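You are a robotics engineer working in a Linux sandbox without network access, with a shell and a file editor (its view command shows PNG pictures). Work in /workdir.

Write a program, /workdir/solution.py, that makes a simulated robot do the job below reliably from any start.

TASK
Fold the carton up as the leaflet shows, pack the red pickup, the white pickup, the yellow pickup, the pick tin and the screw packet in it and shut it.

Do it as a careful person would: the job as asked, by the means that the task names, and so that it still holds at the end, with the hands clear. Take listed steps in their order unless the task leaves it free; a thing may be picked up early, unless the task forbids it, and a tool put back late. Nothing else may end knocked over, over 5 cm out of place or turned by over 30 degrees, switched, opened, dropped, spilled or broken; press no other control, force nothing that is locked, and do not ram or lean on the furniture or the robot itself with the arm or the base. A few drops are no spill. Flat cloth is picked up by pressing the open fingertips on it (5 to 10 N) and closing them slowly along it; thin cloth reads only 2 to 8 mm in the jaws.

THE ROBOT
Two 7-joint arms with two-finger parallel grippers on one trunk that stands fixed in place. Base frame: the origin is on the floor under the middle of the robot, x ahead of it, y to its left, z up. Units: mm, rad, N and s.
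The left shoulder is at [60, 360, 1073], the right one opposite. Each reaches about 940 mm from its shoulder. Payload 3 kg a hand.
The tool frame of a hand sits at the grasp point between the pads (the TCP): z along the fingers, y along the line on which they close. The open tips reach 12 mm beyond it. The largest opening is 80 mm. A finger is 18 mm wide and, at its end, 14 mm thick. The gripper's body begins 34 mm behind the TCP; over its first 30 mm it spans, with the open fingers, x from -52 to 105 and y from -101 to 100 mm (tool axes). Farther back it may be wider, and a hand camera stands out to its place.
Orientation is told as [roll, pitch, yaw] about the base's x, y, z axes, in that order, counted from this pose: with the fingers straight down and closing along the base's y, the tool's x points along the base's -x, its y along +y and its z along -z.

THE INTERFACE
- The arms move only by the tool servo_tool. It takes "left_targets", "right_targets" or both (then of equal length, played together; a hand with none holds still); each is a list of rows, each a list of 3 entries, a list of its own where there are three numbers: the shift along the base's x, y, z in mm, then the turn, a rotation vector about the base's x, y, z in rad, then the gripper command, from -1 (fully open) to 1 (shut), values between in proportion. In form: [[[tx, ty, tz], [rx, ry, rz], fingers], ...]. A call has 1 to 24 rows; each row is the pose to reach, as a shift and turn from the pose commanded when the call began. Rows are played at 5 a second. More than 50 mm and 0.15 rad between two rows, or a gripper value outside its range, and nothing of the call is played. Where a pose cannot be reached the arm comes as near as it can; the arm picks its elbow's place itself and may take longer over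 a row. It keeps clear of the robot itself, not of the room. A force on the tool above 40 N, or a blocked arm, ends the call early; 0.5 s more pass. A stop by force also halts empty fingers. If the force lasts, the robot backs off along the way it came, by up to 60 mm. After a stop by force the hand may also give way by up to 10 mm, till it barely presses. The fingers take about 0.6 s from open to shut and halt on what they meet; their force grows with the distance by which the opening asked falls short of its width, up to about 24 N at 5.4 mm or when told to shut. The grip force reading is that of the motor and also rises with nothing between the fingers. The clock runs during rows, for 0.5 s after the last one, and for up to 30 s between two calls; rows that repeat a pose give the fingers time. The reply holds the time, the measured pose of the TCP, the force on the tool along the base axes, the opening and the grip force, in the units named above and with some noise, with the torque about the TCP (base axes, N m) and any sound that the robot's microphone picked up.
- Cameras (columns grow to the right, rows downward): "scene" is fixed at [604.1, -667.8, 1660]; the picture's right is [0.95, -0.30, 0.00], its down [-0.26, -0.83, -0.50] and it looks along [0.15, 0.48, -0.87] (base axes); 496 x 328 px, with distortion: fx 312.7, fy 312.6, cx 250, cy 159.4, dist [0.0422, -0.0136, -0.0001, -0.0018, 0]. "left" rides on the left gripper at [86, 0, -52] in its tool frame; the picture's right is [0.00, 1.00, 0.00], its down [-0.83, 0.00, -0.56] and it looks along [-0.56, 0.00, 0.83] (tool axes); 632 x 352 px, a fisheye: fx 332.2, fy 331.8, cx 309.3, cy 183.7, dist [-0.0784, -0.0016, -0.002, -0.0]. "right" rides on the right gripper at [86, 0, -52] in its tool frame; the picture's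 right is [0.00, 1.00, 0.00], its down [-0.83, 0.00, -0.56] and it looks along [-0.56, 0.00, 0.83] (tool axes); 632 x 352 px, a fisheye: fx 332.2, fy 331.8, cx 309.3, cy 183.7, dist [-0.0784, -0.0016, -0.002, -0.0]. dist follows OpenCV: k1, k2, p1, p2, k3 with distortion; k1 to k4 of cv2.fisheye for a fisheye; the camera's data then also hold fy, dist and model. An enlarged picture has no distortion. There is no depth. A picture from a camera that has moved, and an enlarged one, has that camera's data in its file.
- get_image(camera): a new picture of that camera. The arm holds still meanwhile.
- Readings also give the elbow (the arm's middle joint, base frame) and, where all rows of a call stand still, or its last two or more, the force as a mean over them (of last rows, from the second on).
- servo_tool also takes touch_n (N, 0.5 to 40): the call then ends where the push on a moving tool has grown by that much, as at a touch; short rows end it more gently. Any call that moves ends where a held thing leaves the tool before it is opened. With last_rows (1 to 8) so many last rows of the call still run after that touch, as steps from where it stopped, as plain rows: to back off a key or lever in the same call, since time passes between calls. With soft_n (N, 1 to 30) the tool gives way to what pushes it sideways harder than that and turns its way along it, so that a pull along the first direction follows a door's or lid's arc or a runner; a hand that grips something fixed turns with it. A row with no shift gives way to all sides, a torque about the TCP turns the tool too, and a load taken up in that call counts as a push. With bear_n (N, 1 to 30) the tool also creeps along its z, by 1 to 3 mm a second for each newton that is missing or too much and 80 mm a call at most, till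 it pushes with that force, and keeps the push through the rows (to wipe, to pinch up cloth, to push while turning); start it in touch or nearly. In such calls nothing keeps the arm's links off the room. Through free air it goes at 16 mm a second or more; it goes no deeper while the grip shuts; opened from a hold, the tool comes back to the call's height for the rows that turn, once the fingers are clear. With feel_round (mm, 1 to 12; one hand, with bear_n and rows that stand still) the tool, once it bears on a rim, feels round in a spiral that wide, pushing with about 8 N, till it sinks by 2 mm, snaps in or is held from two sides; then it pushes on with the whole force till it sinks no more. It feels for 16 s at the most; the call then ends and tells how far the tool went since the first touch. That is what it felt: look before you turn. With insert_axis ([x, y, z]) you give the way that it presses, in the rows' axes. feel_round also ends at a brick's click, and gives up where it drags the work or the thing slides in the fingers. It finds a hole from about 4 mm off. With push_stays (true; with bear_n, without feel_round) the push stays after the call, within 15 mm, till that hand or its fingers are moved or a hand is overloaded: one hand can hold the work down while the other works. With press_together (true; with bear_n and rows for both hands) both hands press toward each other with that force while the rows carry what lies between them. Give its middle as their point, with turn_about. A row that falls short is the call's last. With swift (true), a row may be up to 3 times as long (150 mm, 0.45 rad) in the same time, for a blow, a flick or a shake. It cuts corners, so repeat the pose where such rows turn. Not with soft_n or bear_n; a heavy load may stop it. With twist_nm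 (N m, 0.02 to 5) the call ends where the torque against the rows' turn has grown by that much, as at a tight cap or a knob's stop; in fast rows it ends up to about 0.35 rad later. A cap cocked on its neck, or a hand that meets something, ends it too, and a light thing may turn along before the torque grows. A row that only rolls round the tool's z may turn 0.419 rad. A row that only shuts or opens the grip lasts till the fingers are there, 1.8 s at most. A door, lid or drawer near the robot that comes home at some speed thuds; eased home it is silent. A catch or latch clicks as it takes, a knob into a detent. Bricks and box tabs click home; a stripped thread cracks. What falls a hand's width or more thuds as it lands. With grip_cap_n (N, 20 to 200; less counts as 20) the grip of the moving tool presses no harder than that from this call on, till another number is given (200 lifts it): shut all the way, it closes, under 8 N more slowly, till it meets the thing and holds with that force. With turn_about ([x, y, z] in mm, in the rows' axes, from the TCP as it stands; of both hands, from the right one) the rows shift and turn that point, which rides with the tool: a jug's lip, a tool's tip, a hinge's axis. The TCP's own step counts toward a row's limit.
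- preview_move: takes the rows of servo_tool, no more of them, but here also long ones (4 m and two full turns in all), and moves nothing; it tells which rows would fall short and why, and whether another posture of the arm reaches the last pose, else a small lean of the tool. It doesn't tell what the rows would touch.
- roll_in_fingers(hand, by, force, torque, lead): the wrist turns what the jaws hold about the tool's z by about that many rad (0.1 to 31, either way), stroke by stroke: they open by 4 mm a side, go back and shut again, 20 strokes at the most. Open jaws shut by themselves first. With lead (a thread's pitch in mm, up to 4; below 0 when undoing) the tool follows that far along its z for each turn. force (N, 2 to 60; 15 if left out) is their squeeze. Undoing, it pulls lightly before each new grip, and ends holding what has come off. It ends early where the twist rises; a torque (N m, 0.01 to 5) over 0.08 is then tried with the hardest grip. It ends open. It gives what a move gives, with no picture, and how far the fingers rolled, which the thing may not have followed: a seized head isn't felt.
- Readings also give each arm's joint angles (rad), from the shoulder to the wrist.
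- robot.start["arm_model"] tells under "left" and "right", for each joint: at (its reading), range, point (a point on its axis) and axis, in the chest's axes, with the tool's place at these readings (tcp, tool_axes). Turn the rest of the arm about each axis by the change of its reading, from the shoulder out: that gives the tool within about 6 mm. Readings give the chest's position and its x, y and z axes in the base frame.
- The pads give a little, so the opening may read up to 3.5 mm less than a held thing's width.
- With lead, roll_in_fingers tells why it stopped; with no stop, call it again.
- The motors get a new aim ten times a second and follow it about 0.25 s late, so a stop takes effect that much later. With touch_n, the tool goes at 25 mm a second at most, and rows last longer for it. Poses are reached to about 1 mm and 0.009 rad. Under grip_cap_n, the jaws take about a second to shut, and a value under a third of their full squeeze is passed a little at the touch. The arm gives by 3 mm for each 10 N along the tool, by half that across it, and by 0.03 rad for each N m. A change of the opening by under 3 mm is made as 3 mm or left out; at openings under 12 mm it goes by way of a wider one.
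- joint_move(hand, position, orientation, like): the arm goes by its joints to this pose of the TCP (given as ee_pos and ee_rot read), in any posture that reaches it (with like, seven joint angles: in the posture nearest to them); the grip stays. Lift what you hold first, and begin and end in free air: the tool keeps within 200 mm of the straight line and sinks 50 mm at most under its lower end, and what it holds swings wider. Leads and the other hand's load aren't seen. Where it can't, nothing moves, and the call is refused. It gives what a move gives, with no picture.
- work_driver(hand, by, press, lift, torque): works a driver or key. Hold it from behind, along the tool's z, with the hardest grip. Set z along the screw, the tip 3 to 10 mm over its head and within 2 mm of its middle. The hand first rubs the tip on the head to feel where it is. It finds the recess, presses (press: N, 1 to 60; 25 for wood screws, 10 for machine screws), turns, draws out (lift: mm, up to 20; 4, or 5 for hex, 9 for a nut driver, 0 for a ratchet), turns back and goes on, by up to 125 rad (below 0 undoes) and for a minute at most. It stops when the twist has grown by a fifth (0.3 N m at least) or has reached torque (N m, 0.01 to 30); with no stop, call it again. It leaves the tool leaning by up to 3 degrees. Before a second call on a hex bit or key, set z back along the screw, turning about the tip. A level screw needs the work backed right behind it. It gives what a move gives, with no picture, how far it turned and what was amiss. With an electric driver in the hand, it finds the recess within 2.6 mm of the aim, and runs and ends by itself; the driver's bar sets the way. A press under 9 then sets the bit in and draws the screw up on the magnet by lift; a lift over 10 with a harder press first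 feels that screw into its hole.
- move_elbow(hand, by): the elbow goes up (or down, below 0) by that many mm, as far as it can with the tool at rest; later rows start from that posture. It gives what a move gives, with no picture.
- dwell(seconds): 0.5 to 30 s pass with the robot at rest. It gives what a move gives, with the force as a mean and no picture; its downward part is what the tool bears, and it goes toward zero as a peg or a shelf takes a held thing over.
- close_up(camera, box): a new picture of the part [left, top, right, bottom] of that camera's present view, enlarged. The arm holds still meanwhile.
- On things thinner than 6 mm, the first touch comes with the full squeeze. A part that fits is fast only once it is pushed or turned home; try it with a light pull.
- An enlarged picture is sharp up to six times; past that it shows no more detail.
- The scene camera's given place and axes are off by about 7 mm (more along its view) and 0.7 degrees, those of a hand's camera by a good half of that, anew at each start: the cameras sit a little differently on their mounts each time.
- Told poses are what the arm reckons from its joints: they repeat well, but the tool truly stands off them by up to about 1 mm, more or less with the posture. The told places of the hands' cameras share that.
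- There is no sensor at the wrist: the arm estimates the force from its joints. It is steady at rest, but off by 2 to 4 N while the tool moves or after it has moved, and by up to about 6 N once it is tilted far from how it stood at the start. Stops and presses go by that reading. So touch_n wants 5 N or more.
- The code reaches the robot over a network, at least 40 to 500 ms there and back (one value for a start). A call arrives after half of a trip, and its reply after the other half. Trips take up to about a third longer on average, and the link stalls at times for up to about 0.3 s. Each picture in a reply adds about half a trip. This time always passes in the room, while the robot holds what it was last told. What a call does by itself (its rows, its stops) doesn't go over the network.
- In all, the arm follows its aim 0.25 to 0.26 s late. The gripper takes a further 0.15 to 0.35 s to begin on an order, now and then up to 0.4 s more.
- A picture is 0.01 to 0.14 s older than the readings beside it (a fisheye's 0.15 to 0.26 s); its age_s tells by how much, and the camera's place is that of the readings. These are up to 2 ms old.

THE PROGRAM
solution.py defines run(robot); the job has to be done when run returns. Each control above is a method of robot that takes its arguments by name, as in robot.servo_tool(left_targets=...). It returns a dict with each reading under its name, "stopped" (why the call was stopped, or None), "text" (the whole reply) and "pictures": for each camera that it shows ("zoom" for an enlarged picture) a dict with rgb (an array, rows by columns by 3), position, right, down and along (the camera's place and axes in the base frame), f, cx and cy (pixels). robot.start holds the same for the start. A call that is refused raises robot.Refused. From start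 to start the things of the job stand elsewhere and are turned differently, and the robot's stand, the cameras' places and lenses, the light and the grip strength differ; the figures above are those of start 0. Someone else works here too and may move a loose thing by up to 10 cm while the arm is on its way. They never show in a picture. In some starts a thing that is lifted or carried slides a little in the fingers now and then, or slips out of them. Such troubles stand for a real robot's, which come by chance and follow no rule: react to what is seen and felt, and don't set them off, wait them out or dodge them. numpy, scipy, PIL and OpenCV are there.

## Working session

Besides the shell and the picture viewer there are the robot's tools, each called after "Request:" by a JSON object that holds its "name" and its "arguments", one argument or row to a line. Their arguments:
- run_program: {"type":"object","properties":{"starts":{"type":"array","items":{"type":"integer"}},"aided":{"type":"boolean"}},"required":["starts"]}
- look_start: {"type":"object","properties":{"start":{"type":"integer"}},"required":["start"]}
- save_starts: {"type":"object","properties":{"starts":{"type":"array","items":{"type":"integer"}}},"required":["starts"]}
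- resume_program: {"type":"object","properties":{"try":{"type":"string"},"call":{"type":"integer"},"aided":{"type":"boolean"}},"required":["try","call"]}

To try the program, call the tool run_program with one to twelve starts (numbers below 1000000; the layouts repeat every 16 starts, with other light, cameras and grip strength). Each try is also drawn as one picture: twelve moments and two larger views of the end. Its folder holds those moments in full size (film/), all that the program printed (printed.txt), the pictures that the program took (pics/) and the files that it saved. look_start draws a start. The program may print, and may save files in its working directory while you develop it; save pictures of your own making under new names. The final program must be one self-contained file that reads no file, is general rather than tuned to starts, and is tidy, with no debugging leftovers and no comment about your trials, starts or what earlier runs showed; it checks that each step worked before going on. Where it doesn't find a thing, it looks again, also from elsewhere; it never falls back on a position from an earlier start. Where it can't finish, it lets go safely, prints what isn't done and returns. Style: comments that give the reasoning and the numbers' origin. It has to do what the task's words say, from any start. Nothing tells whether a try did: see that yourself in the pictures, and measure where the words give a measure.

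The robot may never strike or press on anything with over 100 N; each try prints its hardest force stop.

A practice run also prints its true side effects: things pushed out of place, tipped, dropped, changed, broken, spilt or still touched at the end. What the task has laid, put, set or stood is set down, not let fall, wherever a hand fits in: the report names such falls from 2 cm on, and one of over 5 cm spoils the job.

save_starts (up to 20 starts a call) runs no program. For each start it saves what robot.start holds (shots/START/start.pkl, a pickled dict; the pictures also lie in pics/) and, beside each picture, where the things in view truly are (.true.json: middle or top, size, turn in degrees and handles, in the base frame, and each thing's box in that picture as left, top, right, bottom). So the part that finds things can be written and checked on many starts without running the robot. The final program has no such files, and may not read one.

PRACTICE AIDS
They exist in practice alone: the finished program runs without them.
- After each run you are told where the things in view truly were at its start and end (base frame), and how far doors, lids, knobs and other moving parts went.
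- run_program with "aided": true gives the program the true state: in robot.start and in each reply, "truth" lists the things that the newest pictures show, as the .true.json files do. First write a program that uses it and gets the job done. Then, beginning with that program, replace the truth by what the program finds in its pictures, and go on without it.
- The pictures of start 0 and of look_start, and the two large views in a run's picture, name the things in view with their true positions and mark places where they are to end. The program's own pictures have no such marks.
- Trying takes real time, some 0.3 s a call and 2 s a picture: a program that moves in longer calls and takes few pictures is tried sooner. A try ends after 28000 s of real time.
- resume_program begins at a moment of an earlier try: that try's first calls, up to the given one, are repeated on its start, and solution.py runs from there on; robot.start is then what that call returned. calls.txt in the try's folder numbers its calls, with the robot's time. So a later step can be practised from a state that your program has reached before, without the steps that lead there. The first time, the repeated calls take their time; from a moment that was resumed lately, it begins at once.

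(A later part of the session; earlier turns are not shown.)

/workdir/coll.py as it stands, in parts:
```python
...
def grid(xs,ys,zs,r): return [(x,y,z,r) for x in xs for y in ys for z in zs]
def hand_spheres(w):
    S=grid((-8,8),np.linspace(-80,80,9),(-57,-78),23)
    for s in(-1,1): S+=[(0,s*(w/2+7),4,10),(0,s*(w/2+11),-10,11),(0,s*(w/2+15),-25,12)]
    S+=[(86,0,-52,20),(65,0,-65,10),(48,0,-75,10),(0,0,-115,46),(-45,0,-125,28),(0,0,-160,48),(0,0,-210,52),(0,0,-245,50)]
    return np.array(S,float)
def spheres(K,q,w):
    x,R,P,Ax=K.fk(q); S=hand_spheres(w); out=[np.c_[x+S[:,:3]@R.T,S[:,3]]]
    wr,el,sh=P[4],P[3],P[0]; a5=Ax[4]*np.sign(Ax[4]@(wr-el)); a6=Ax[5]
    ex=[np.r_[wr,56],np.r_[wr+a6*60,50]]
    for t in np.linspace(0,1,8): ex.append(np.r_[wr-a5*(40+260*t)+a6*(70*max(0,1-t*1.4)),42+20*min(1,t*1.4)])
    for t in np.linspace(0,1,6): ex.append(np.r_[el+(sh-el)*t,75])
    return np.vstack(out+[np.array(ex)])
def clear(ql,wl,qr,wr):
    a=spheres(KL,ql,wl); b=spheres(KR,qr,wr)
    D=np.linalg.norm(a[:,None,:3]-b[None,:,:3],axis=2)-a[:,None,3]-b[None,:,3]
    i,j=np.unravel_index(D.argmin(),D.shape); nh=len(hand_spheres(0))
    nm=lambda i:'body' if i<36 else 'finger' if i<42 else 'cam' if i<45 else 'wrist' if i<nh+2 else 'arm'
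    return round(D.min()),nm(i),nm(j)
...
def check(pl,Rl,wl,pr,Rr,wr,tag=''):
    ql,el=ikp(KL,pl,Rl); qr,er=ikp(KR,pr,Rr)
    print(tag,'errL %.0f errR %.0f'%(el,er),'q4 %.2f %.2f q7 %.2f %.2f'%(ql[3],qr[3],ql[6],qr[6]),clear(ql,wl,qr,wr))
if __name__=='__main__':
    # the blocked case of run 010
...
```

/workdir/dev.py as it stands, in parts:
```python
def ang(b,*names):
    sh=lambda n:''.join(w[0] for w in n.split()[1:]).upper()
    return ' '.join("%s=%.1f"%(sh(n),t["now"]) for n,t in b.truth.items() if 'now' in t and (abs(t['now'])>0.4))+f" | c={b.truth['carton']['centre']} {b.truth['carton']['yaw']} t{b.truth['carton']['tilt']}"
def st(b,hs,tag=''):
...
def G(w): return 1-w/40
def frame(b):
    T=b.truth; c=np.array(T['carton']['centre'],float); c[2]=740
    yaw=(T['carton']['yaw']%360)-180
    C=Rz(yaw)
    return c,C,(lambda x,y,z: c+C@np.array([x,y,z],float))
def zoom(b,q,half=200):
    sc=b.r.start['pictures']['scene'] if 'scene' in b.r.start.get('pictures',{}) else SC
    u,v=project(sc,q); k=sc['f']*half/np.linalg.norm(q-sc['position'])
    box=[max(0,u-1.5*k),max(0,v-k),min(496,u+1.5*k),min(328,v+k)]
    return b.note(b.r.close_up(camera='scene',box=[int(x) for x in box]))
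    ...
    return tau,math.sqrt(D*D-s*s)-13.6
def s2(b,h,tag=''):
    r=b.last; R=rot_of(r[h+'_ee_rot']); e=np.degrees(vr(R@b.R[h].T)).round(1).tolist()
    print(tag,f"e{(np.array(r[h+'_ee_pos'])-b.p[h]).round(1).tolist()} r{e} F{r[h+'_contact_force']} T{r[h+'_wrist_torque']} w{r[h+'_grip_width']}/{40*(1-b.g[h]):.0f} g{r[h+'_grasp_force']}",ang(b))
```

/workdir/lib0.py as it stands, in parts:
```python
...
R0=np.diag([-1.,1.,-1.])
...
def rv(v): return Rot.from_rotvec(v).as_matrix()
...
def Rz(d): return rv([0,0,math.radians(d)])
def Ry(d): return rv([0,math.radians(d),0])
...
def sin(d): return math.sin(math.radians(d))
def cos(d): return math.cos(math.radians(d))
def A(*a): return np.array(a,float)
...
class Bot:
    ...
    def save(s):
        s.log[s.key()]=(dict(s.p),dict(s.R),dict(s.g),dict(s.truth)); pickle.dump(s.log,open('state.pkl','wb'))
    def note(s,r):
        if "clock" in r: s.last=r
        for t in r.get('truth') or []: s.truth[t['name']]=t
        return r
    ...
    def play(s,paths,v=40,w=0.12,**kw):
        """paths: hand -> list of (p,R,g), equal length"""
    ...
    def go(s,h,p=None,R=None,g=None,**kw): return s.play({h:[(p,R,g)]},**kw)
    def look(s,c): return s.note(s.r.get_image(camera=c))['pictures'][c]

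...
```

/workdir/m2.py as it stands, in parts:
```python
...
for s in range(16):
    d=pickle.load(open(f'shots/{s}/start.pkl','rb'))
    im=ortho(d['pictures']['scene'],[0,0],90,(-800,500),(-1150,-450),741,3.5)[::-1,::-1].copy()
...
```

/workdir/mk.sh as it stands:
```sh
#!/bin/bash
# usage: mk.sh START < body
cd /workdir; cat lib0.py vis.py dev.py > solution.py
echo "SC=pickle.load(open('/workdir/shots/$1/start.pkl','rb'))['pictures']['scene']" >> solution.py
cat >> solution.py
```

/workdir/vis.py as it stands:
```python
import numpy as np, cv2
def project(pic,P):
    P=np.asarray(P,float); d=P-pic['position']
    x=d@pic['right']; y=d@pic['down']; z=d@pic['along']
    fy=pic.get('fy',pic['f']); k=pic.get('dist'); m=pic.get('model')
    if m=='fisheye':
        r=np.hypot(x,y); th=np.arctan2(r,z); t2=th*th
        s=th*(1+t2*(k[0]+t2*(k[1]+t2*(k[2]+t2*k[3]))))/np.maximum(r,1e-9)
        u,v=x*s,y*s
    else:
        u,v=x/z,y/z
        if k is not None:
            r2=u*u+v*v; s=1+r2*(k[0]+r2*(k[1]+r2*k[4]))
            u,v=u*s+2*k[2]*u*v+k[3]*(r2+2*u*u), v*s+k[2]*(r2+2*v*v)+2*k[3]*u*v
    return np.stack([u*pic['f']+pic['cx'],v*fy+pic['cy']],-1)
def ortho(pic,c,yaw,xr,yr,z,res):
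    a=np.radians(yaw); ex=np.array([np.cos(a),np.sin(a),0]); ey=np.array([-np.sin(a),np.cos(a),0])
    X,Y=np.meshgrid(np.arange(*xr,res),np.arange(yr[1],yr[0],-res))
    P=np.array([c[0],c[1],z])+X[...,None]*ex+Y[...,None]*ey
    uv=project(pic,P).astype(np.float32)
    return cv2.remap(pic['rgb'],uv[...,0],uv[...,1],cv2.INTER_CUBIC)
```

```bash
cd /workdir; head -24 runs/021*/printed.txt | cut -c1-150
```

```text
down e[3.0, 1.8, 11.5] r[0.1, -0.4, 0.0] F[-1.3, 0.9, 18.7] T[0.02, 0.39, -0.2] w76.0/76 g0.1  | c=[721.0, -164.0, 741.0] 173.0 t0
close e[3.3, 1.7, 11.4] r[-0.0, -0.4, 0.0] F[1.6, 0.6, 17.3] T[0.08, 0.51, -0.13] w74.3/73 g4.3  | c=[721.0, -164.0, 741.0] 173.0 t0
   stopped: stopped in row 1 (right hand): the force on the tool passed its limit at 40 N (the readings are from after the stop); the commanded pose i
close e[0.0, 0.0, 0.0] r[0.0, 0.0, 0.0] F[-0.6, -0.8, 2.2] T[-0.05, 0.15, -0.18] w69.3/70 g0.0  | c=[719.0, -165.0, 741.0] 173.0 t0
close e[3.4, 1.0, 11.3] r[0.4, -0.3, 0.1] F[0.9, -0.4, 15.2] T[0.03, 0.35, -0.19] w66.6/66 g0.4  | c=[718.0, -165.0, 741.0] 173.0 t0
close e[3.9, 1.1, 11.2] r[0.1, -0.2, 0.1] F[3.8, 0.4, 13.9] T[0.09, 0.43, -0.21] w66.1/63 g7.9  | c=[718.0, -165.0, 741.0] 173.0 t0
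close e[3.7, 0.4, 11.4] r[0.1, -0.1, 0.0] F[1.5, 0.2, 15.0] T[-0.03, 0.43, -0.15] w63.0/60 g8.7 LS=0.5 | c=[716.0, -165.0, 741.0] 173.0 t0
close e[4.1, 0.2, 11.3] r[0.2, -0.1, 0.0] F[5.2, 0.2, 14.2] T[-0.11, 0.51, -0.19] w60.3/57 g9.9 LS=0.5 | c=[714.0, -165.0, 741.0] 173.0 t0
close e[3.9, 0.0, 11.5] r[0.1, 0.2, -0.1] F[5.2, 0.0, 13.5] T[0.02, 0.41, -0.16] w51.0/54 g1.8 LS=1.1 | c=[708.0, -165.0, 741.0] 173.0 t0
close e[3.5, -0.2, 11.3] r[0.3, 0.1, -0.1] F[1.1, -0.4, 14.6] T[-0.04, 0.44, -0.04] w51.0/50 g3.1 LS=1.1 | c=[708.0, -165.0, 741.0] 173.0 t0
close e[4.0, -0.3, 11.5] r[0.1, -0.4, -0.1] F[5.2, -0.7, 13.8] T[0.02, 0.54, 0.02] w50.4/47 g11.1 LS=1.6 | c=[708.0, -165.0, 741.0] 173.0 t0
t4 e[3.8, -0.3, 10.4] r[0.4, 0.2, -0.2] F[5.0, -2.1, 14.1] T[0.25, 0.64, -0.04] w50.4/47 g10.0 LS=7.4 | c=[707.0, -165.0, 741.0] 173.0 t0
t8 e[3.4, -0.1, 9.9] r[0.5, 0.6, -0.3] F[5.3, -1.6, 12.8] T[0.25, 0.73, -0.12] w50.2/47 g9.7 LS=11.3 | c=[707.0, -165.0, 741.0] 173.0 t0
t11 e[3.5, -0.0, 9.4] r[0.5, 0.6, -0.3] F[5.7, -1.7, 13.6] T[-0.12, 1.04, -0.04] w50.0/47 g8.9 LS=15.5 | c=[707.0, -165.0, 741.0] 173.0 t0
t15 e[3.4, 0.1, 9.7] r[0.2, 0.7, -0.3] F[2.9, -2.7, 13.9] T[0.24, 1.05, -0.06] w49.6/47 g7.7 LS=20.2 | c=[707.0, -165.0, 741.0] 173.0 t0
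rel e[0.8, 0.5, 0.3] r[-0.1, 0.1, -0.3] F[1.5, -1.3, 2.3] T[0.07, 0.26, 0.05] w46.8/47 g0.0 LS=4.6 | c=[706.0, -165.0, 741.0] 173.0 t0
up e[0.8, 0.4, -0.3] r[-0.1, 0.0, -0.3] F[1.9, 0.2, 0.5] T[0.08, 0.22, -0.11] w75.8/76 g0.1 LS=4.6 | c=[706.0, -165.0, 741.0] 173.0 t0
down e[3.2, 1.5, 11.7] r[0.2, -0.4, -0.2] F[-2.2, 2.5, 17.0] T[-0.18, 0.15, -0.01] w75.6/76 g0.1 LS=4.6 | c=[706.0, -165.0, 741.0] 173.0 t0
close e[3.5, 1.5, 11.6] r[-0.0, -0.4, -0.2] F[-0.9, 1.4, 18.3] T[-0.09, 0.26, -0.02] w74.1/73 g4.4 LS=4.6 | c=[707.0, -165.0, 741.0] 173.0 t0
close e[3.6, 1.4, 11.5] r[0.1, -0.4, -0.2] F[1.7, 1.8, 16.4] T[-0.09, 0.42, -0.03] w72.0/70 g6.1 LS=5.9 | c=[707.0, -165.0, 741.0] 173.0 t0
close e[4.1, 0.9, 11.4] r[-0.0, -0.2, -0.2] F[2.1, 1.2, 16.9] T[-0.16, 0.41, -0.09] w68.0/66 g5.7 LS=6.6 | c=[705.0, -165.0, 741.0] 173.0 t0
close e[4.6, 0.6, 11.3] r[0.1, -0.2, -0.2] F[6.9, 0.8, 14.4] T[-0.05, 0.53, 0.0] w66.4/63 g10.4 LS=6.7 | c=[704.0, -165.0, 741.0] 173.0 t0
close e[4.8, 0.2, 11.3] r[0.3, -0.3, -0.2] F[6.7, 0.5, 15.2] T[-0.1, 0.68, -0.08] w63.0/60 g7.2 LS=6.9 | c=[702.0, -165.0, 741.0] 173.0 t0
close e[4.2, 0.4, 11.2] r[-0.0, -0.1, -0.3] F[5.7, 0.2, 15.1] T[-0.13, 0.56, -0.03] w59.0/57 g5.8 LS=6.7 | c=[699.0, -165.0, 741.0] 173.0 t0
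```

```bash
cd /workdir
cat > m3.py <<'E'
import pickle,json,numpy as np,cv2
from vis import *
from PIL import Image
o=[]
for s in range(16):
    d=pickle.load(open(f'shots/{s}/start.pkl','rb')); p=d['pictures']['scene']
    im=ortho(p,(0,0),90,(-800,400),(-1150,-400),740,3.6).copy()
    T={t['name']:t for t in json.load(open(f'shots/{s}/pics/000_scene.true.json'))['things']}
    f=lambda x,y:(int((y+800)/3.6),int((x-400)/3.6))
    for r,c in((800,(255,0,0)),(870,(255,255,0))): cv2.circle(im,f(60,360),int(r/3.6),c,1)
    cv2.circle(im,f(60,-360),int(800/3.6),(0,255,255),1)
    for x in (500,600,900,1000): cv2.line(im,f(x,-800),f(x,-760),(255,255,255),1)
    im=im[::-1,::-1].copy()
    cv2.putText(im,str(s),(4,14),0,.5,(255,255,255),1); o.append(im)
Image.fromarray(np.vstack([np.hstack(o[i:i+4]) for i in range(0,16,4)])).save('v/a.png')
E
python m3.py
```

```text
(no output)
```

View /workdir/v/a.png

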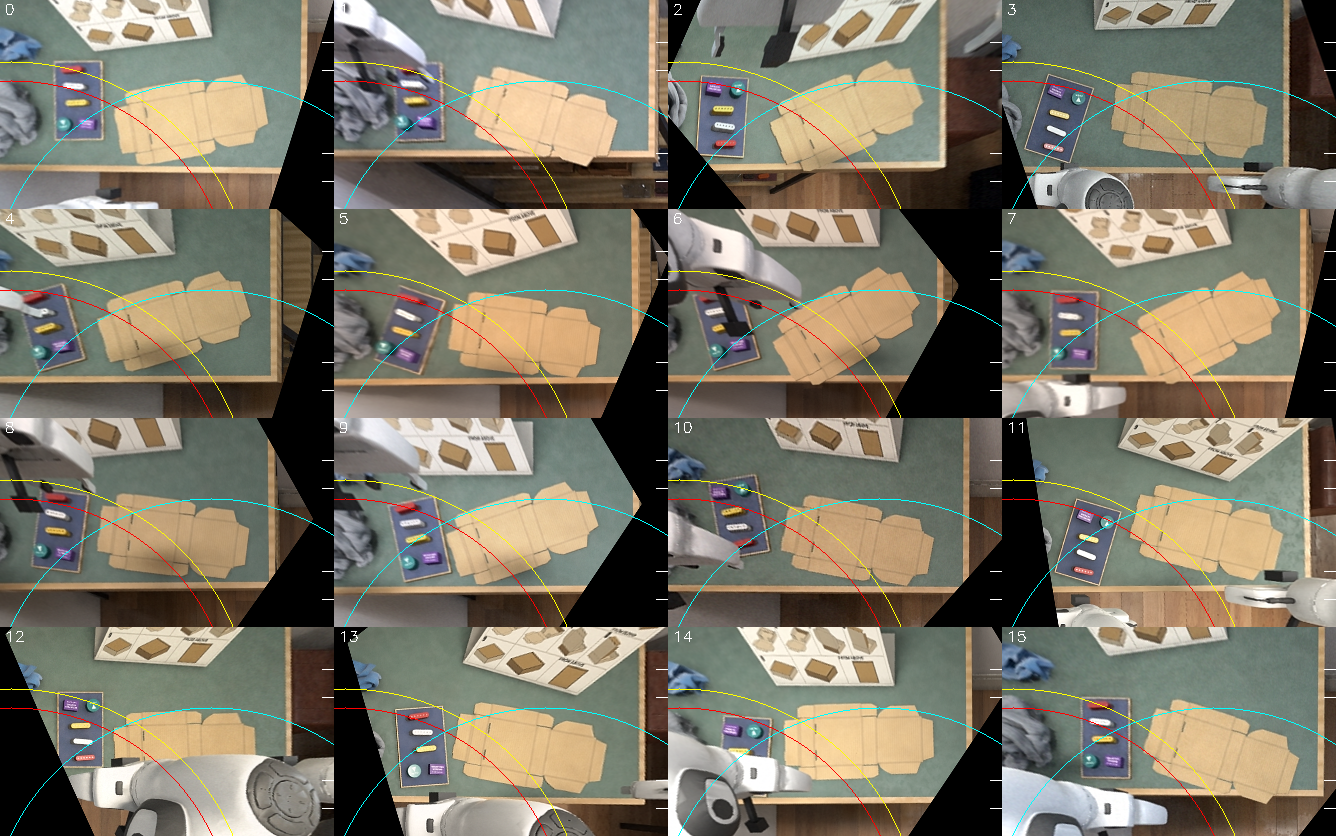

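```bash
cd /workdir; ./mk.sh 8 <<'E'
def run(robot):
    b=Bot(robot)
    b.go(L,A(480,200,950),R0,G(30))
    b.go(Rt,A(480,-190,985),Rz(90)@Ry(-56)@R0,-1)
    for k,yaw in enumerate((0,90,-90)):
        b.go(L,A(480,170,950),Rz(yaw)@R0)
        pic=b.look(Rt); u,v=project(pic,A(480,170,1010))
        z=b.r.close_up(camera=Rt,box=[int(u-130),max(0,int(v-110)),int(u+130),min(352,int(v+100))])['pictures']['zoom']
        pickle.dump((z,b.last['left_ee_pos'],b.last['left_ee_rot']),open(f'h{k}.pkl','wb'))
E
```

```text
(no output)
```

Request:
{"name": "run_program", "arguments": {
  "starts": [8],
  "aided": true
}}

```text
start 8: the program ran to its end; ended at 21 s after 12 calls; force stops 0; side effects: none; picture: runs/022_start8/film.png
truly, at the start (base frame, mm): carton middle [721.0, -164.0, 741.0], turned 173.0 degrees; red pickup middle [840.0, 157.0, 758.0], turned -94.0 degrees; carton inside top [720.0, -166.0, 743.0], turned 173.0 degrees; white pickup middle [781.0, 157.0, 758.0], turned -103.0 degrees; yellow pickup middle [723.0, 157.0, 758.0], turned -96.0 degrees; pick tin middle [656.0, 213.0, 757.0], turned -88.0 degrees; screw packet middle [645.0, 133.0, 757.0], turned -104.0 degrees; carton right side middle [610.0, -150.0, 741.0], turned to 0.0 degrees (shut 90.0, open 0.0); grey t-shirt middle [715.0, 456.0, 781.0], its own corners (two of the hem, then the upper outer ends) [[579.0, 500.0, 742.0], [715.0, 474.0, 741.0], [629.0, 379.0, 743.0], [645.0, 534.0, 741.0]], the middle of its top edge [854.0, 447.0, 749.0], 13% lying open; carton right back ear middle [596.0, -259.0, 741.0], turned to 0.0 degrees (shut 90.0, open 0.0); carton back wall middle [706.0, -274.0, 741.0], turned to -0.0 degrees (shut 90.0, open 0.0);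 carton right front ear middle [625.0, -38.0, 741.0], turned to -0.0 degrees (shut 90.0, open 0.0); carton front wall middle [735.0, -54.0, 741.0], turned to -0.0 degrees (shut 90.0, open 0.0); carton wall top middle [739.0, -26.0, 741.0], turned to -0.0 degrees (shut 90.0, open 0.0); carton left side middle [831.0, -178.0, 741.0], turned to 0.0 degrees (shut 90.0, open 0.0); carton inner wall middle [742.0, 1.0, 741.0], turned to -0.0 degrees (shut 90.0, open 0.0)
truly, at the end (base frame, mm): carton middle [721.0, -164.0, 741.0], turned 173.0 degrees; red pickup middle [840.0, 157.0, 758.0], turned -94.0 degrees; carton inside top [720.0, -166.0, 743.0], turned 173.0 degrees; white pickup middle [781.0, 157.0, 758.0], turned -103.0 degrees; yellow pickup middle [723.0, 157.0, 758.0], turned -96.0 degrees; pick tin middle [656.0, 213.0, 757.0], turned -88.0 degrees; screw packet middle [645.0, 133.0, 757.0], turned -104.0 degrees; carton right back ear middle [596.0, -259.0, 741.0], turned to 0.0 degrees (shut 90.0, open 0.0); carton right side middle [610.0, -150.0, 741.0], turned to 0.0 degrees (shut 90.0, open 0.0); carton right front ear middle [625.0, -38.0, 741.0], turned to -0.0 degrees (shut 90.0, open 0.0); carton right lid wing middle [592.0, -370.0, 741.0], turned to 0.0 degrees (shut 90.0, open 0.0); packing board middle [735.0, 161.0, 744.0], turned -98.0 degrees; carton back wall middle [706.0, -274.0, 741.0], turned to -0.0 degrees (shut 90.0, open 0.0); carton lid middle [692.0, -380.0, 741.0], turned to 0.0 degrees (shut 90.0, open 0.0); carton inner wall middle [742.0, 1.0, 741.0], turned to -0.0 degrees (shut 90.0, open 0.0); carton front wall middle [735.0, -54.0, 741.0], turned to -0.0 degrees (shut 90.0, open 0.0)
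truly, parts that move: carton right side turns from 90 (shut) to 0 (open) degrees: 0 at the start, 0 to 0 on the way, 0 at the end; carton right back ear turns from 90 (shut) to 0 (open) degrees: 0 at the start, 0 to 0 on the way, 0 at the end; carton back wall turns from 90 (shut) to 0 (open) degrees: -0 at the start, -0 to -0 on the way, -0 at the end; carton right front ear turns from 90 (shut) to 0 (open) degrees: -0 at the start, -0 to -0 on the way, -0 at the end; carton front wall turns from 90 (shut) to 0 (open) degrees: -0 at the start, -0 to -0 on the way, -0 at the end; carton wall top turns from 90 (shut) to 0 (open) degrees: -0 at the start, -0 to -0 on the way, -0 at the end; carton left side turns from 90 (shut) to 0 (open) degrees: 0 at the start, 0 to 0 on the way, 0 at the end; carton inner wall turns from 90 (shut) to 0 (open) degrees: -0 at the start, -0 to -0 on the way, -0 at the end
```

```bash
cd /workdir; cat > m4.py <<'E'
import pickle,glob,numpy as np,cv2
from vis import *
from PIL import Image
o=[]
for f in sorted(glob.glob(sorted(glob.glob('runs/*'))[-1]+'/h*.pkl')):
    z,p,r=pickle.load(open(f,'rb')); p=np.array(p); print(z['position']-p)
    X,Z=np.meshgrid(np.arange(-120,120,.5),np.arange(170,-20,-.5))
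    uv=project(z,p+X[...,None]*[1,0,0]+Z[...,None]*[0,0,1]).astype(np.float32)
    im=cv2.remap(z['rgb'],uv[...,0],uv[...,1],cv2.INTER_CUBIC)
    for x in range(-100,101,20):
        for zz in range(0,161,20): cv2.circle(im,(int((x+120)*2),int((170-zz)*2)),1,(255,0,0),-1)
    o.append(im)
Image.fromarray(np.hstack(o)).save('v/a.png')
E
python m4.py
```

```text
[   0.5 -449.9   -7.4]
[   0.5 -450.4   -7.4]
[   0.5 -450.4   -7.3]
```

View /workdir/v/a.png

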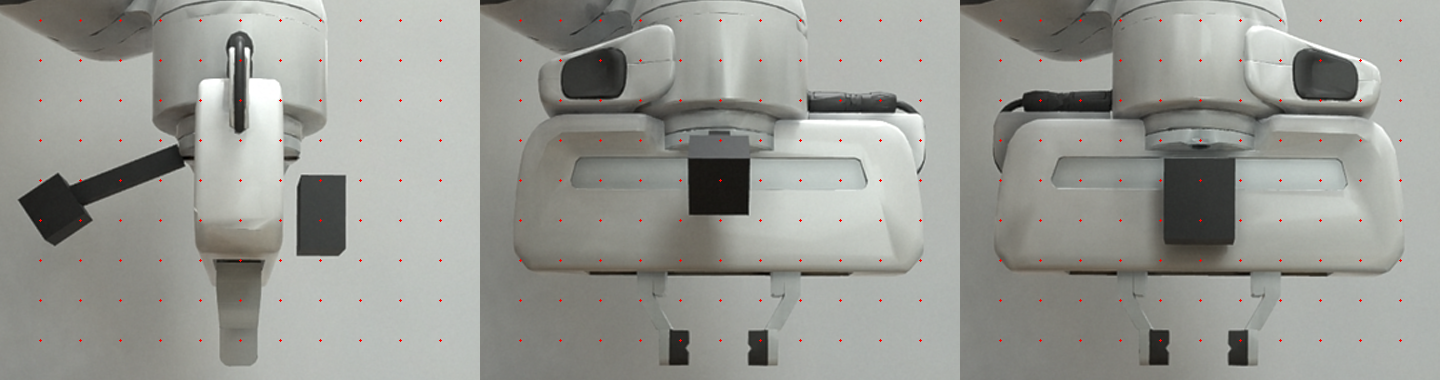

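```bash
cd /workdir
python - <<'E'
s=open('coll.py').read()
a=s.index('def hand_spheres'); b=s.index('def spheres')
s=s[:a]+'''def hand_spheres(w):
    S=grid((-7,7),np.linspace(-88,88,12),(-46,-64,-82,-100),12)
    for s in(-1,1): S+=[(0,s*(w/2+7),4,10),(0,s*(w/2+14),-12,10),(0,s*(w/2+17),-27,11)]
    S+=[(93,0,-63,19),(70,0,-75,9),(50,0,-83,9)]+grid((-41,),(-7,7),(-53,-71),13)+[(0,0,-125,44),(0,68,-130,26),(0,-75,-118,12),(0,0,-160,46),(0,0,-210,50),(0,0,-245,50)]
    return np.array(S,float)
'''+s[b:]
s=s.replace("'body' if i<36 else 'finger' if i<42 else 'cam' if i<45 else","'body' if i<96 else 'finger' if i<102 else 'cam' if i<105 else 'box' if i<109 else")
s=s[:s.index("if __name__")]
open('coll.py','w').write(s)
E
cat >> lib0.py <<'E'
def ori(yaw,lx=0,ly=0):
    """fingers down, turned by yaw, the wrist leaning lx degrees toward +x and ly toward +y"""
    return rv(np.radians([-ly,lx,0]))@Rz(yaw)@R0
E
cat > m5.py <<'E'
from coll import *
for c in ((655,-280),(625,-150)):
    W=lambda x,y,z:A(*c,740)+A(x,y,z); print(c)
    def ck(tag,l,Rl,wl,r,Rr,wr): check(W(*l)-12.6*Rl[:,2],Rl,wl,W(*r)-12.6*Rr[:,2],Rr,wr,tag)
    for y in (90,-90):
        ck(f'far1 {y}',(-35,70,3),ori(y,0,20),0,(125,62,35),ori(180,0,-15),0)
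        ck(f'near1 {y}',(35,70,3),ori(y,0,20),0,(-125,62,35),ori(0,0,-15),0)
        ck(f'near1b {y}',(35,70,3),ori(y,0,20),0,(-145,62,0),ori(0,0,-15),0)
    ck('near1c',(30,50,3),ori(-45,-15,15),0,(-125,40,35),ori(0,0,-15),0)
    ck('near1d',(30,50,3),ori(-45,-15,15),0,(-145,40,0),ori(0,-15,-15),0)
    for x in (130,50,-50,-130):
        ck(f's2 {x}',(0,160,3),ori(-90,0,10),80,(x,55,25),ori(90,0,-15),0)
    for x,y in ((100,130),(68,119),(45,95),(-45,95),(-68,119),(-100,130)):
        ck(f'ear {x}',(-40*np.sign(x),176,3),ori(-90,0,10),0,(x,y,25),ori(90,0,-15),0)
    for y,z in((215,0),(115,95),(83,52),(83,10)):
        ck(f'roll {y}',(-45,y,z),ori(0,0,10),35,(0,-55,3),ori(180,0,-15),0)
E
python m5.py
```

```text
(655, -280)
far1 90 errL 0 errR 0 q4 1.13 1.38 q7 1.92 -2.83 (29, 'body', 'box')
near1 90 errL 21 errR 0 q4 0.30 2.42 q7 2.06 -0.25 (32, 'body', 'body')
near1b 90 errL 21 errR 0 q4 0.30 2.45 q7 2.06 -0.29 (37, 'body', 'box')
far1 -90 errL 0 errR 0 q4 1.16 1.38 q7 -0.92 -2.83 (29, 'body', 'box')
near1 -90 errL 11 errR 0 q4 0.62 2.42 q7 -0.99 -0.25 (30, 'body', 'box')
near1b -90 errL 11 errR 0 q4 0.62 2.45 q7 -0.99 -0.29 (33, 'body', 'box')
near1c errL 0 errR 0 q4 0.68 2.43 q7 -0.04 -0.29 (-4, 'body', 'box')
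near1d errL 0 errR 0 q4 0.68 2.59 q7 -0.04 -0.31 (38, 'body', 'box')
s2 130 errL 0 errR 0 q4 1.25 1.36 q7 -0.92 -1.45 (60, 'wrist', 'wrist')
s2 50 errL 0 errR 0 q4 1.25 1.78 q7 -0.92 -1.45 (42, 'box', 'box')
s2 -50 errL 0 errR 0 q4 1.25 2.18 q7 -0.92 -1.48 (41, 'box', 'box')
s2 -130 errL 0 errR 0 q4 1.25 2.45 q7 -0.92 -1.52 (67, 'box', 'body')
ear 100 errL 0 errR 0 q4 1.51 1.47 q7 -0.90 -1.35 (14, 'wrist', 'wrist')
ear 68 errL 0 errR 0 q4 1.51 1.65 q7 -0.90 -1.36 (15, 'box', 'body')
ear 45 errL 0 errR 0 q4 1.51 1.78 q7 -0.90 -1.40 (36, 'box', 'body')
ear -45 errL 0 errR 0 q4 1.06 2.14 q7 -0.97 -1.41 (36, 'box', 'body')
ear -68 errL 0 errR 0 q4 1.06 2.20 q7 -0.97 -1.37 (15, 'box', 'body')
ear -100 errL 0 errR 0 q4 1.06 2.29 q7 -0.97 -1.36 (27, 'box', 'body')
roll 215 errL 0 errR 0 q4 1.64 1.97 q7 0.42 -2.88 (104, 'body', 'body')
roll 115 errL 0 errR 0 q4 1.37 1.97 q7 0.59 -2.88 (35, 'body', 'body')
roll 83 errL 0 errR 0 q4 1.19 1.97 q7 0.63 -2.88 (8, 'body', 'body')
roll 83 errL 0 errR 0 q4 1.14 1.97 q7 0.62 -2.88 (7, 'body', 'body')
(625, -150)
far1 90 errL 0 errR 0 q4 1.71 1.39 q7 1.59 -2.66 (29, 'body', 'box')
near1 90 errL 0 errR 0 q4 1.44 2.37 q7 1.66 0.00 (14, 'wrist', 'wrist')
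near1b 90 errL 0 errR 0 q4 1.44 2.39 q7 1.66 -0.03 (35, 'body', 'box')
far1 -90 errL 0 errR 0 q4 1.77 1.39 q7 -1.06 -2.66 (29, 'body', 'box')
near1 -90 errL 0 errR 0 q4 1.47 2.37 q7 -1.10 0.00 (29, 'body', 'box')
near1b -90 errL 0 errR 0 q4 1.47 2.39 q7 -1.10 -0.03 (35, 'body', 'box')
near1c errL 0 errR 0 q4 1.58 2.40 q7 -0.17 -0.05 (-5, 'wrist', 'body')
near1d errL 0 errR 0 q4 1.58 2.54 q7 -0.17 0.11 (38, 'wrist', 'body')
s2 130 errL 0 errR 0 q4 1.78 1.38 q7 -1.04 -1.28 (67, 'box', 'body')
s2 50 errL 0 errR 0 q4 1.78 1.78 q7 -1.04 -1.27 (41, 'box', 'box')
s2 -50 errL 0 errR 0 q4 1.78 2.16 q7 -1.04 -1.26 (41, 'box', 'box')
s2 -130 errL 0 errR 0 q4 1.78 2.41 q7 -1.04 -1.25 (67, 'box', 'body')
ear 100 errL 0 errR 0 q4 1.96 1.40 q7 -1.04 -1.18 (27, 'wrist', 'wrist')
ear 68 errL 0 errR 0 q4 1.96 1.59 q7 -1.04 -1.18 (15, 'box', 'body')
ear 45 errL 0 errR 0 q4 1.96 1.74 q7 -1.04 -1.21 (36, 'box', 'body')
ear -45 errL 0 errR 0 q4 1.65 2.08 q7 -1.08 -1.19 (36, 'box', 'body')
ear -68 errL 0 errR 0 q4 1.65 2.12 q7 -1.08 -1.14 (15, 'box', 'body')
ear -100 errL 0 errR 0 q4 1.65 2.20 q7 -1.08 -1.11 (27, 'box', 'body')
roll 215 errL 0 errR 0 q4 2.04 2.05 q7 0.22 -2.65 (104, 'body', 'body')
roll 115 errL 0 errR 0 q4 1.90 2.05 q7 0.42 -2.65 (35, 'body', 'body')
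roll 83 errL 0 errR 0 q4 1.80 2.05 q7 0.45 -2.65 (8, 'body', 'body')
roll 83 errL 0 errR 0 q4 1.76 2.05 q7 0.44 -2.65 (7, 'body', 'body')
```

```bash
cd /workdir; cat > p1.py <<'E'
SH={L:A(60,360,0),Rt:A(60,-360,0)}
UP=A(0,0,1)
def unit(v): return v/np.linalg.norm(v)
def corner(R,toward,w=0):
    """offset from the TCP of the fingertip corner that leads in a direction"""
    P=np.array([R@A(x,y*(w/2+13.6),12.6) for x in(-9,9) for y in(-1,1)]); s=P@toward
    return P[s>s.max()-.3].mean(0)
def hold(b,h,q,R,w,F):
    p=q-corner(R,-UP,w)
    b.go(h,p+UP*70,R,G(w)); b.go(h,p+UP*5,v=30)
    d=F*.6; o=unit((p-SH[h])*A(1,1,0))*.25
    b.go(h,p-(UP+o)*d,v=2); s2(b,h,'hold')
def free(b,h,dz=70):
    r=b.last; p=A(*r[h+'_ee_pos']); b.go(h,p+UP*4,v=5); b.go(h,p+UP*dz)
def d2(u,phi): return u*cos(phi)+UP*sin(phi)
def arc(H,u,Lf,R,phi,s,pre):
    lean=math.degrees(math.asin(R[:,2]@u))
    q=H+UP*1.5+Lf*d2(u,phi)-s*d2(u,max(phi,90+lean))+1.5*d2(u,phi-90)
    q=q+(d2(u,phi+90) if phi>90 else -u)*pre
    return q-corner(R,-u-.5*UP)
def lift(b,h,H,u,Lf,R,f1,pre,s=0,f0=0):
    p=arc(H,u,Lf,R,f0,s,-6)
    b.go(h,p+UP*70,R,1); b.go(h,p+UP*6,v=30); b.go(h,p-UP*.7,v=1.5); s2(b,h,'down')
    b.go(h,arc(H,u,Lf,R,f0,s+.5,pre),v=2); s2(b,h,'push')
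    for f in np.linspace(f0,f1,4)[1:]:
        b.play({h:[(arc(H,u,Lf,R,x,s+max(0,x-25)*.12,pre*min(1,1.3-x/90)),) for x in np.linspace(f-(f1-f0)/3,f,4)[1:]]},v=2.5); s2(b,h,f'{f:.0f}')
    b.go(h,b.p[h]+u*30+UP*5,v=6); b.go(h,b.p[h]+UP*50); s2(b,h,'rest')
def over(b,h,H,u,Lf,R,f0,f1):
    p=arc(H,u,Lf,R,f0,9,-8)
    b.go(h,p+UP*60,R,1); b.go(h,p,v=20)
    fs=[f0]+[f for f in (60,90,120) if f0<f<f1]+[f1]
    for a,f in zip(fs,fs[1:]):
        b.play({h:[(arc(H,u,Lf,R,x,9,2),) for x in np.linspace(a,f,5)]},v=5); s2(b,h,f'{f:.0f}')
    b.play({h:[(arc(H,u,Lf,R,x,9,0),) for x in np.linspace(f1,f1-75,6)]},v=8)
    b.go(h,b.p[h]+UP*50+u*5); s2(b,h,'rest')
def view(b):
    c,C,W=frame(b) if b.truth.get('carton') else (A(720,-200,740),0,0)
    b.go(Rt,A(c[0]+30,c[1],960),ori(0,10,0)); b.look(Rt); return frame(b)
def shove(b,xc):
    c,C,W=frame(b); R=C@ori(0,-16); o=corner(R,-C[:,0]-.5*UP,80); o[2]=corner(R,-UP,80)[2]
    b.go(Rt,W(150,-70,60)-o,R,-1); b.go(Rt,W(150,-70,6)-o,v=30); b.go(Rt,W(150,-70,.5)-o,v=2)
    b.go(Rt,W(135,-70,.5)-o,v=5)
    R=ori(0,-16); o=corner(R,A(-1,0,-.5),80); o[2]=corner(R,-UP,80)[2]
    q=W(135,-70,.5); b.play({Rt:[(A(.3*q[0]+.7*(xc+135),q[1],q[2])-o,R),(A(xc+135,q[1],q[2])-o,R)]},v=8,w=.03)
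    b.go(Rt,b.p[Rt]+A(8,0,60))
def sides1(b):
    c,C,W=frame(b); X=C[:,0]
    hold(b,L,W(-35,70,3),C@ori(-90,-8,18),0,22)
    c,C,W=frame(b)
    lift(b,Rt,W(86.5,62,0),X,49,C@ori(180,0,-15),62,9)
    free(b,L,30); b.go(Rt,W(120,-80,130),C@ori(90)); b.go(Rt,W(-140,-40,130),C@ori(0,-20,-10)); b.look(Rt)
    c,C,W=frame(b)
    hold(b,L,W(15,70,3),C@ori(-90,-8,18),0,22)
    c,C,W=frame(b)
    lift(b,Rt,W(-86.5,30,0),-X,49,C@ori(0,-20,-10),62,5,s=6)
    free(b,L,50)
def sides2(b,F=145):
    c,C,W=frame(b); X=C[:,0]
    hold(b,L,W(0,165,3),C@ori(-90,0,8),80,22)
    for sg,n in((-1,'right'),(1,'left')):
        b.go(Rt,W(sg*125,40,130),C@ori(90,0,-15),1); b.look(Rt)
        c,C,W=frame(b)
        over(b,Rt,W(sg*86.5,55,0),sg*C[:,0],49,C@ori(90,0,-15),b.truth[f'carton {n} side']['now'],F)
E
sed -i 's/cat lib0.py vis.py dev.py/cat lib0.py vis.py dev.py p1.py/' mk.sh
./mk.sh 8 <<'E'
def run(robot):
    b=Bot(robot)
    view(b); shove(b,630); view(b)
    b.go(Rt,A(780,-200,900),ori(90,0,-10))
    sides1(b); sides2(b); b.look(Rt)
E
cat > pr.sh <<'E'
#!/bin/bash
cut -c1-${2:-170} $(ls -d /workdir/runs/* | tail -1)/printed.txt | head -${1:-100}
E
chmod +x pr.sh
python - <<'E'
s=open('/workdir/dev.py').read()
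a=s.index("def s2(")
s=s[:a]+'''def s2(b,h,tag=''):
    r=b.last; f=lambda v,n=0:' '.join(f'%.{n}f'%x for x in v)
    print(tag,f"{h[0]} e[{f(np.array(r[h+'_ee_pos'])-b.p[h],1)}] F[{f(r[h+'_contact_force'])}] w{r[h+'_grip_width']:.0f}",ang(b) if b.truth else '')
'''
s=s.replace('''"%s=%.1f"%''','''"%s=%.0f"%''').replace("abs(t['now'])>0.4","abs(t['now'])>1").replace('''f" | c={b.truth['carton']['centre']} {b.truth['carton']['yaw']} t{b.truth['carton']['tilt']}"''','''" | %d %d %d y%d t%d"%(*b.truth['carton']['centre'],b.truth['carton']['yaw'],b.truth['carton']['tilt'])''')
open('/workdir/dev.py','w').write(s)
E
tail -6 solution.py > /tmp/body; ./mk.sh 8 < <(sed -n '/^def run/,$p' /tmp/body)
```

```text
(no output)
```

Request:
{"name": "run_program", "arguments": {
  "starts": [8],
  "aided": true
}}

```text
start 8: the program ran to its end; ended at 125 s after 66 calls; force stops 0; side effects: px box inner is still touched; picture: runs/023_start8/film.png
truly, at the start (base frame, mm): carton middle [721.0, -164.0, 741.0], turned 173.0 degrees; red pickup middle [840.0, 157.0, 758.0], turned -94.0 degrees; carton inside top [720.0, -166.0, 743.0], turned 173.0 degrees; white pickup middle [781.0, 157.0, 758.0], turned -103.0 degrees; yellow pickup middle [723.0, 157.0, 758.0], turned -96.0 degrees; pick tin middle [656.0, 213.0, 757.0], turned -88.0 degrees; screw packet middle [645.0, 133.0, 757.0], turned -104.0 degrees; carton right side middle [610.0, -150.0, 741.0], turned to 0.0 degrees (shut 90.0, open 0.0); grey t-shirt middle [715.0, 456.0, 781.0], its own corners (two of the hem, then the upper outer ends) [[579.0, 500.0, 742.0], [715.0, 474.0, 741.0], [629.0, 379.0, 743.0], [645.0, 534.0, 741.0]], the middle of its top edge [854.0, 447.0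, 749.0], 13% lying open; carton right back ear middle [596.0, -259.0, 741.0], turned to 0.0 degrees (shut 90.0, open 0.0); carton back wall middle [706.0, -274.0, 741.0], turned to -0.0 degrees (shut 90.0, open 0.0); carton right front ear middle [625.0, -38.0, 741.0], turned to -0.0 degrees (shut 90.0, open 0.0); carton front wall middle [735.0, -54.0, 741.0], turned to -0.0 degrees (shut 90.0, open 0.0); carton wall top middle [739.0, -26.0, 741.0], turned to -0.0 degrees (shut 90.0, open 0.0); carton left side middle [831.0, -178.0, 741.0], turned to 0.0 degrees (shut 90.0, open 0.0); carton inner wall middle [742.0, 1.0, 741.0], turned to -0.0 degrees (shut 90.0, open 0.0)
truly, at the end (base frame, mm): carton middle [630.0, -170.0, 742.0], turned 178.0 degrees; red pickup middle [840.0, 157.0, 758.0], turned -94.0 degrees; carton inside top [630.0, -171.0, 743.0], turned 178.0 degrees; white pickup middle [781.0, 157.0, 758.0], turned -103.0 degrees; yellow pickup middle [723.0, 157.0, 758.0], turned -96.0 degrees; pick tin middle [656.0, 213.0, 757.0], turned -88.0 degrees; screw packet middle [645.0, 133.0, 757.0], turned -104.0 degrees; carton inner wall middle [635.0, -3.0, 741.0], turned to 0.5 degrees (shut 90.0, open 0.0); carton wall top middle [634.0, -30.0, 741.0], turned to -0.5 degrees (shut 90.0, open 0.0); carton front wall middle [633.0, -58.0, 742.0], turned to -0.0 degrees (shut 90.0, open 0.0); carton left front ear middle [728.0, -60.0, 765.0], turned to -1.1 degrees (shut 90.0, open 0.0); carton left side middle [724.0, -173.0, 765.0], turned to 71.3 degrees (shut 90.0, open 0.0); carton right front ear middle [539.0, -54.0, 765.0], turned to -1.0 degrees (shut 90.0, open 0.0); carton right side middle [536.0, -167.0, 765.0], turned to 71.4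 degrees (shut 90.0, open 0.0); carton left back ear middle [721.0, -283.0, 765.0], turned to -1.1 degrees (shut 90.0, open 0.0); packing board middle [735.0, 161.0, 744.0], turned -98.0 degrees
truly, parts that move: carton right side turns from 90 (shut) to 0 (open) degrees: 0 at the start, 0 to 137.8 on the way, 71.4 at the end; carton right back ear turns from 90 (shut) to 0 (open) degrees: 0 at the start, -2.3 to 0 on the way, -1 at the end; carton back wall turns from 90 (shut) to 0 (open) degrees: -0 at the start, -0.1 to -0 on the way, 0 at the end; carton right front ear turns from 90 (shut) to 0 (open) degrees: -0 at the start, -2.3 to -0 on the way, -1 at the end; carton front wall turns from 90 (shut) to 0 (open) degrees: -0 at the start, -0.5 to 1.3 on the way, -0 at the end; carton wall top turns from 90 (shut) to 0 (open) degrees: -0 at the start, -0.5 to 0.6 on the way, -0.5 at the end; carton left side turns from 90 (shut) to 0 (open) degrees: 0 at the start, -0.1 to 137.3 on the way, 71.3 at the end; carton inner wall turns from 90 (shut) to 0 (open) degrees: -0 at the start, -0 to 0.8 on the way, 0.5 at the end

41 r e[2.4 -1.6 2.0] F[7 -3 2] w0 LS=42 | 627 -169 741 y178 t0
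62 r e[2.2 -1.6 2.7] F[6 -2 4] w0 LS=60 | 627 -169 741 y178 t0
rest r e[-0.3 0.3 0.6] F[0 -1 0] w0 LS=27 | 627 -169 741 y178 t0
hold l e[1.5 -1.5 11.2] F[-2 1 16] w0 LS=27 | 627 -169 741 y178 t0
   note: ['right hand out of reach, approached as far as the arm can: row 1 (row 1: the arm would meet the other arm; short by 12.0 mm and 0.0 rad)']
   note: ['right hand out of reach, approached as far as the arm can: row 1 (row 1: the arm would meet the other arm; short by 25.0 mm and 0.0 rad)']
   note: ['right hand out of reach, approached as far as the arm can: row 3 (row 3: the arm would meet the other arm; short by 3.0 mm and 0.0 rad)']
down r e[0.0 0.0 0.0] F[0 0 1] w0 LS=27 | 627 -169 741 y178 t0
   note: ['right hand out of reach, approached as far as the arm can: row 2 (row 2: the arm would meet the other arm; short by 4.0 mm and 0.0 rad)']
push r e[0.0 0.0 0.0] F[0 0 1] w0 LS=27 | 627 -169 741 y178 t0
   note: ['right hand out of reach, approached as far as the arm can: row 2 (row 2: the arm would meet the other arm; short by 5.0 mm and 0.0 rad)']
21 r e[0.0 0.0 0.0] F[0 0 1] w0 LS=27 | 627 -169 741 y178 t0
   note: ['right hand out of reach, approached as far as the arm can: row 2 (row 2: the arm would meet the other arm; short by 5.0 mm and 0.0 rad)']
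41 r e[0.0 0.0 0.0] F[0 0 1] w0 LS=27 | 627 -169 741 y178 t0
   note: ['right hand out of reach, approached as far as the arm can: row 2 (row 2: the arm would meet the other arm; short by 5.0 mm and 0.0 rad)']
62 r e[0.0 0.0 0.0] F[0 0 1] w0 LS=27 | 627 -169 741 y178 t0
rest r e[0.6 -0.1 -0.5] F[2 -2 0] w0 LS=27 | 628 -169 741 y178 t0
hold l e[1.8 -1.4 12.7] F[-4 4 22] w80 LS=27 | 627 -169 742 y178 t0
60 r e[-1.9 -0.1 -1.0] F[-6 -2 -0] w0 RS=53 LS=27 | 631 -169 746 y179 t2
90 r e[-0.5 0.3 0.2] F[-4 -3 4] w0 RS=87 FW=1 LS=27 | 631 -169 743 y179 t1
120 r e[0.2 0.4 1.3] F[-2 -3 5] w0 RS=115 LS=27 | 631 -169 742 y179 t0
145 r e[0.4 0.5 3.6] F[-4 -2 10] w0 RS=138 RBE=-2 RFE=-2 LS=27 | 631 -169 741 y179 t0
rest r e[0.7 0.5 -0.5] F[0 -1 0] w0 RS=71 LS=27 | 631 -169 742 y179 t0
60 r e[2.0 0.2 -0.6] F[5 -2 1] w0 RS=71 LS=58 | 630 -169 742 y178 t0
90 r e[1.7 0.3 0.2] F[4 -1 2] w0 RS=71 LS=90 | 630 -169 742 y178 t0
120 r e[2.0 0.3 1.3] F[3 -2 3] w0 RS=71 LS=118 | 630 -170 741 y178 t0
145 r e[2.8 0.5 4.6] F[5 -2 9] w0 RS=71 LS=137 LFE=-2 LBE=-2 | 630 -170 741 y178 t0
rest r e[0.5 0.0 -0.7] F[-0 -2 0] w0 RS=71 LS=71 LFE=-1 LBE=-1 | 630 -170 742 y178 t0
```

```bash
cd /workdir
./mk.sh 8 <<'E'
def run(robot):
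    b=Bot(robot); b.look(Rt); h=Rt
    c,C,W=frame(b); H=W(86.5,40,0); u=C[:,0]; R=C@ori(90,0,-15)
    for f1,t in((120,10),(145,10),(165,1),(178,3)):
        p=arc(H,u,49,R,66,9,-4); b.go(h,p,v=10)
        b.play({h:[(arc(H,u,49,R,x,9,2),) for x in np.linspace(70,f1,8)]},v=5); s2(b,h,f'{f1:.0f}')
        b.note(robot.dwell(seconds=t)); s2(b,h,'dwell')
        b.play({h:[(arc(H,u,49,R,x,9,0),) for x in np.linspace(f1,55,8)]},v=8); s2(b,h,'rest')
    b.note(robot.dwell(seconds=20)); s2(b,h,'dwell')
E
```

```text
(no output)
```

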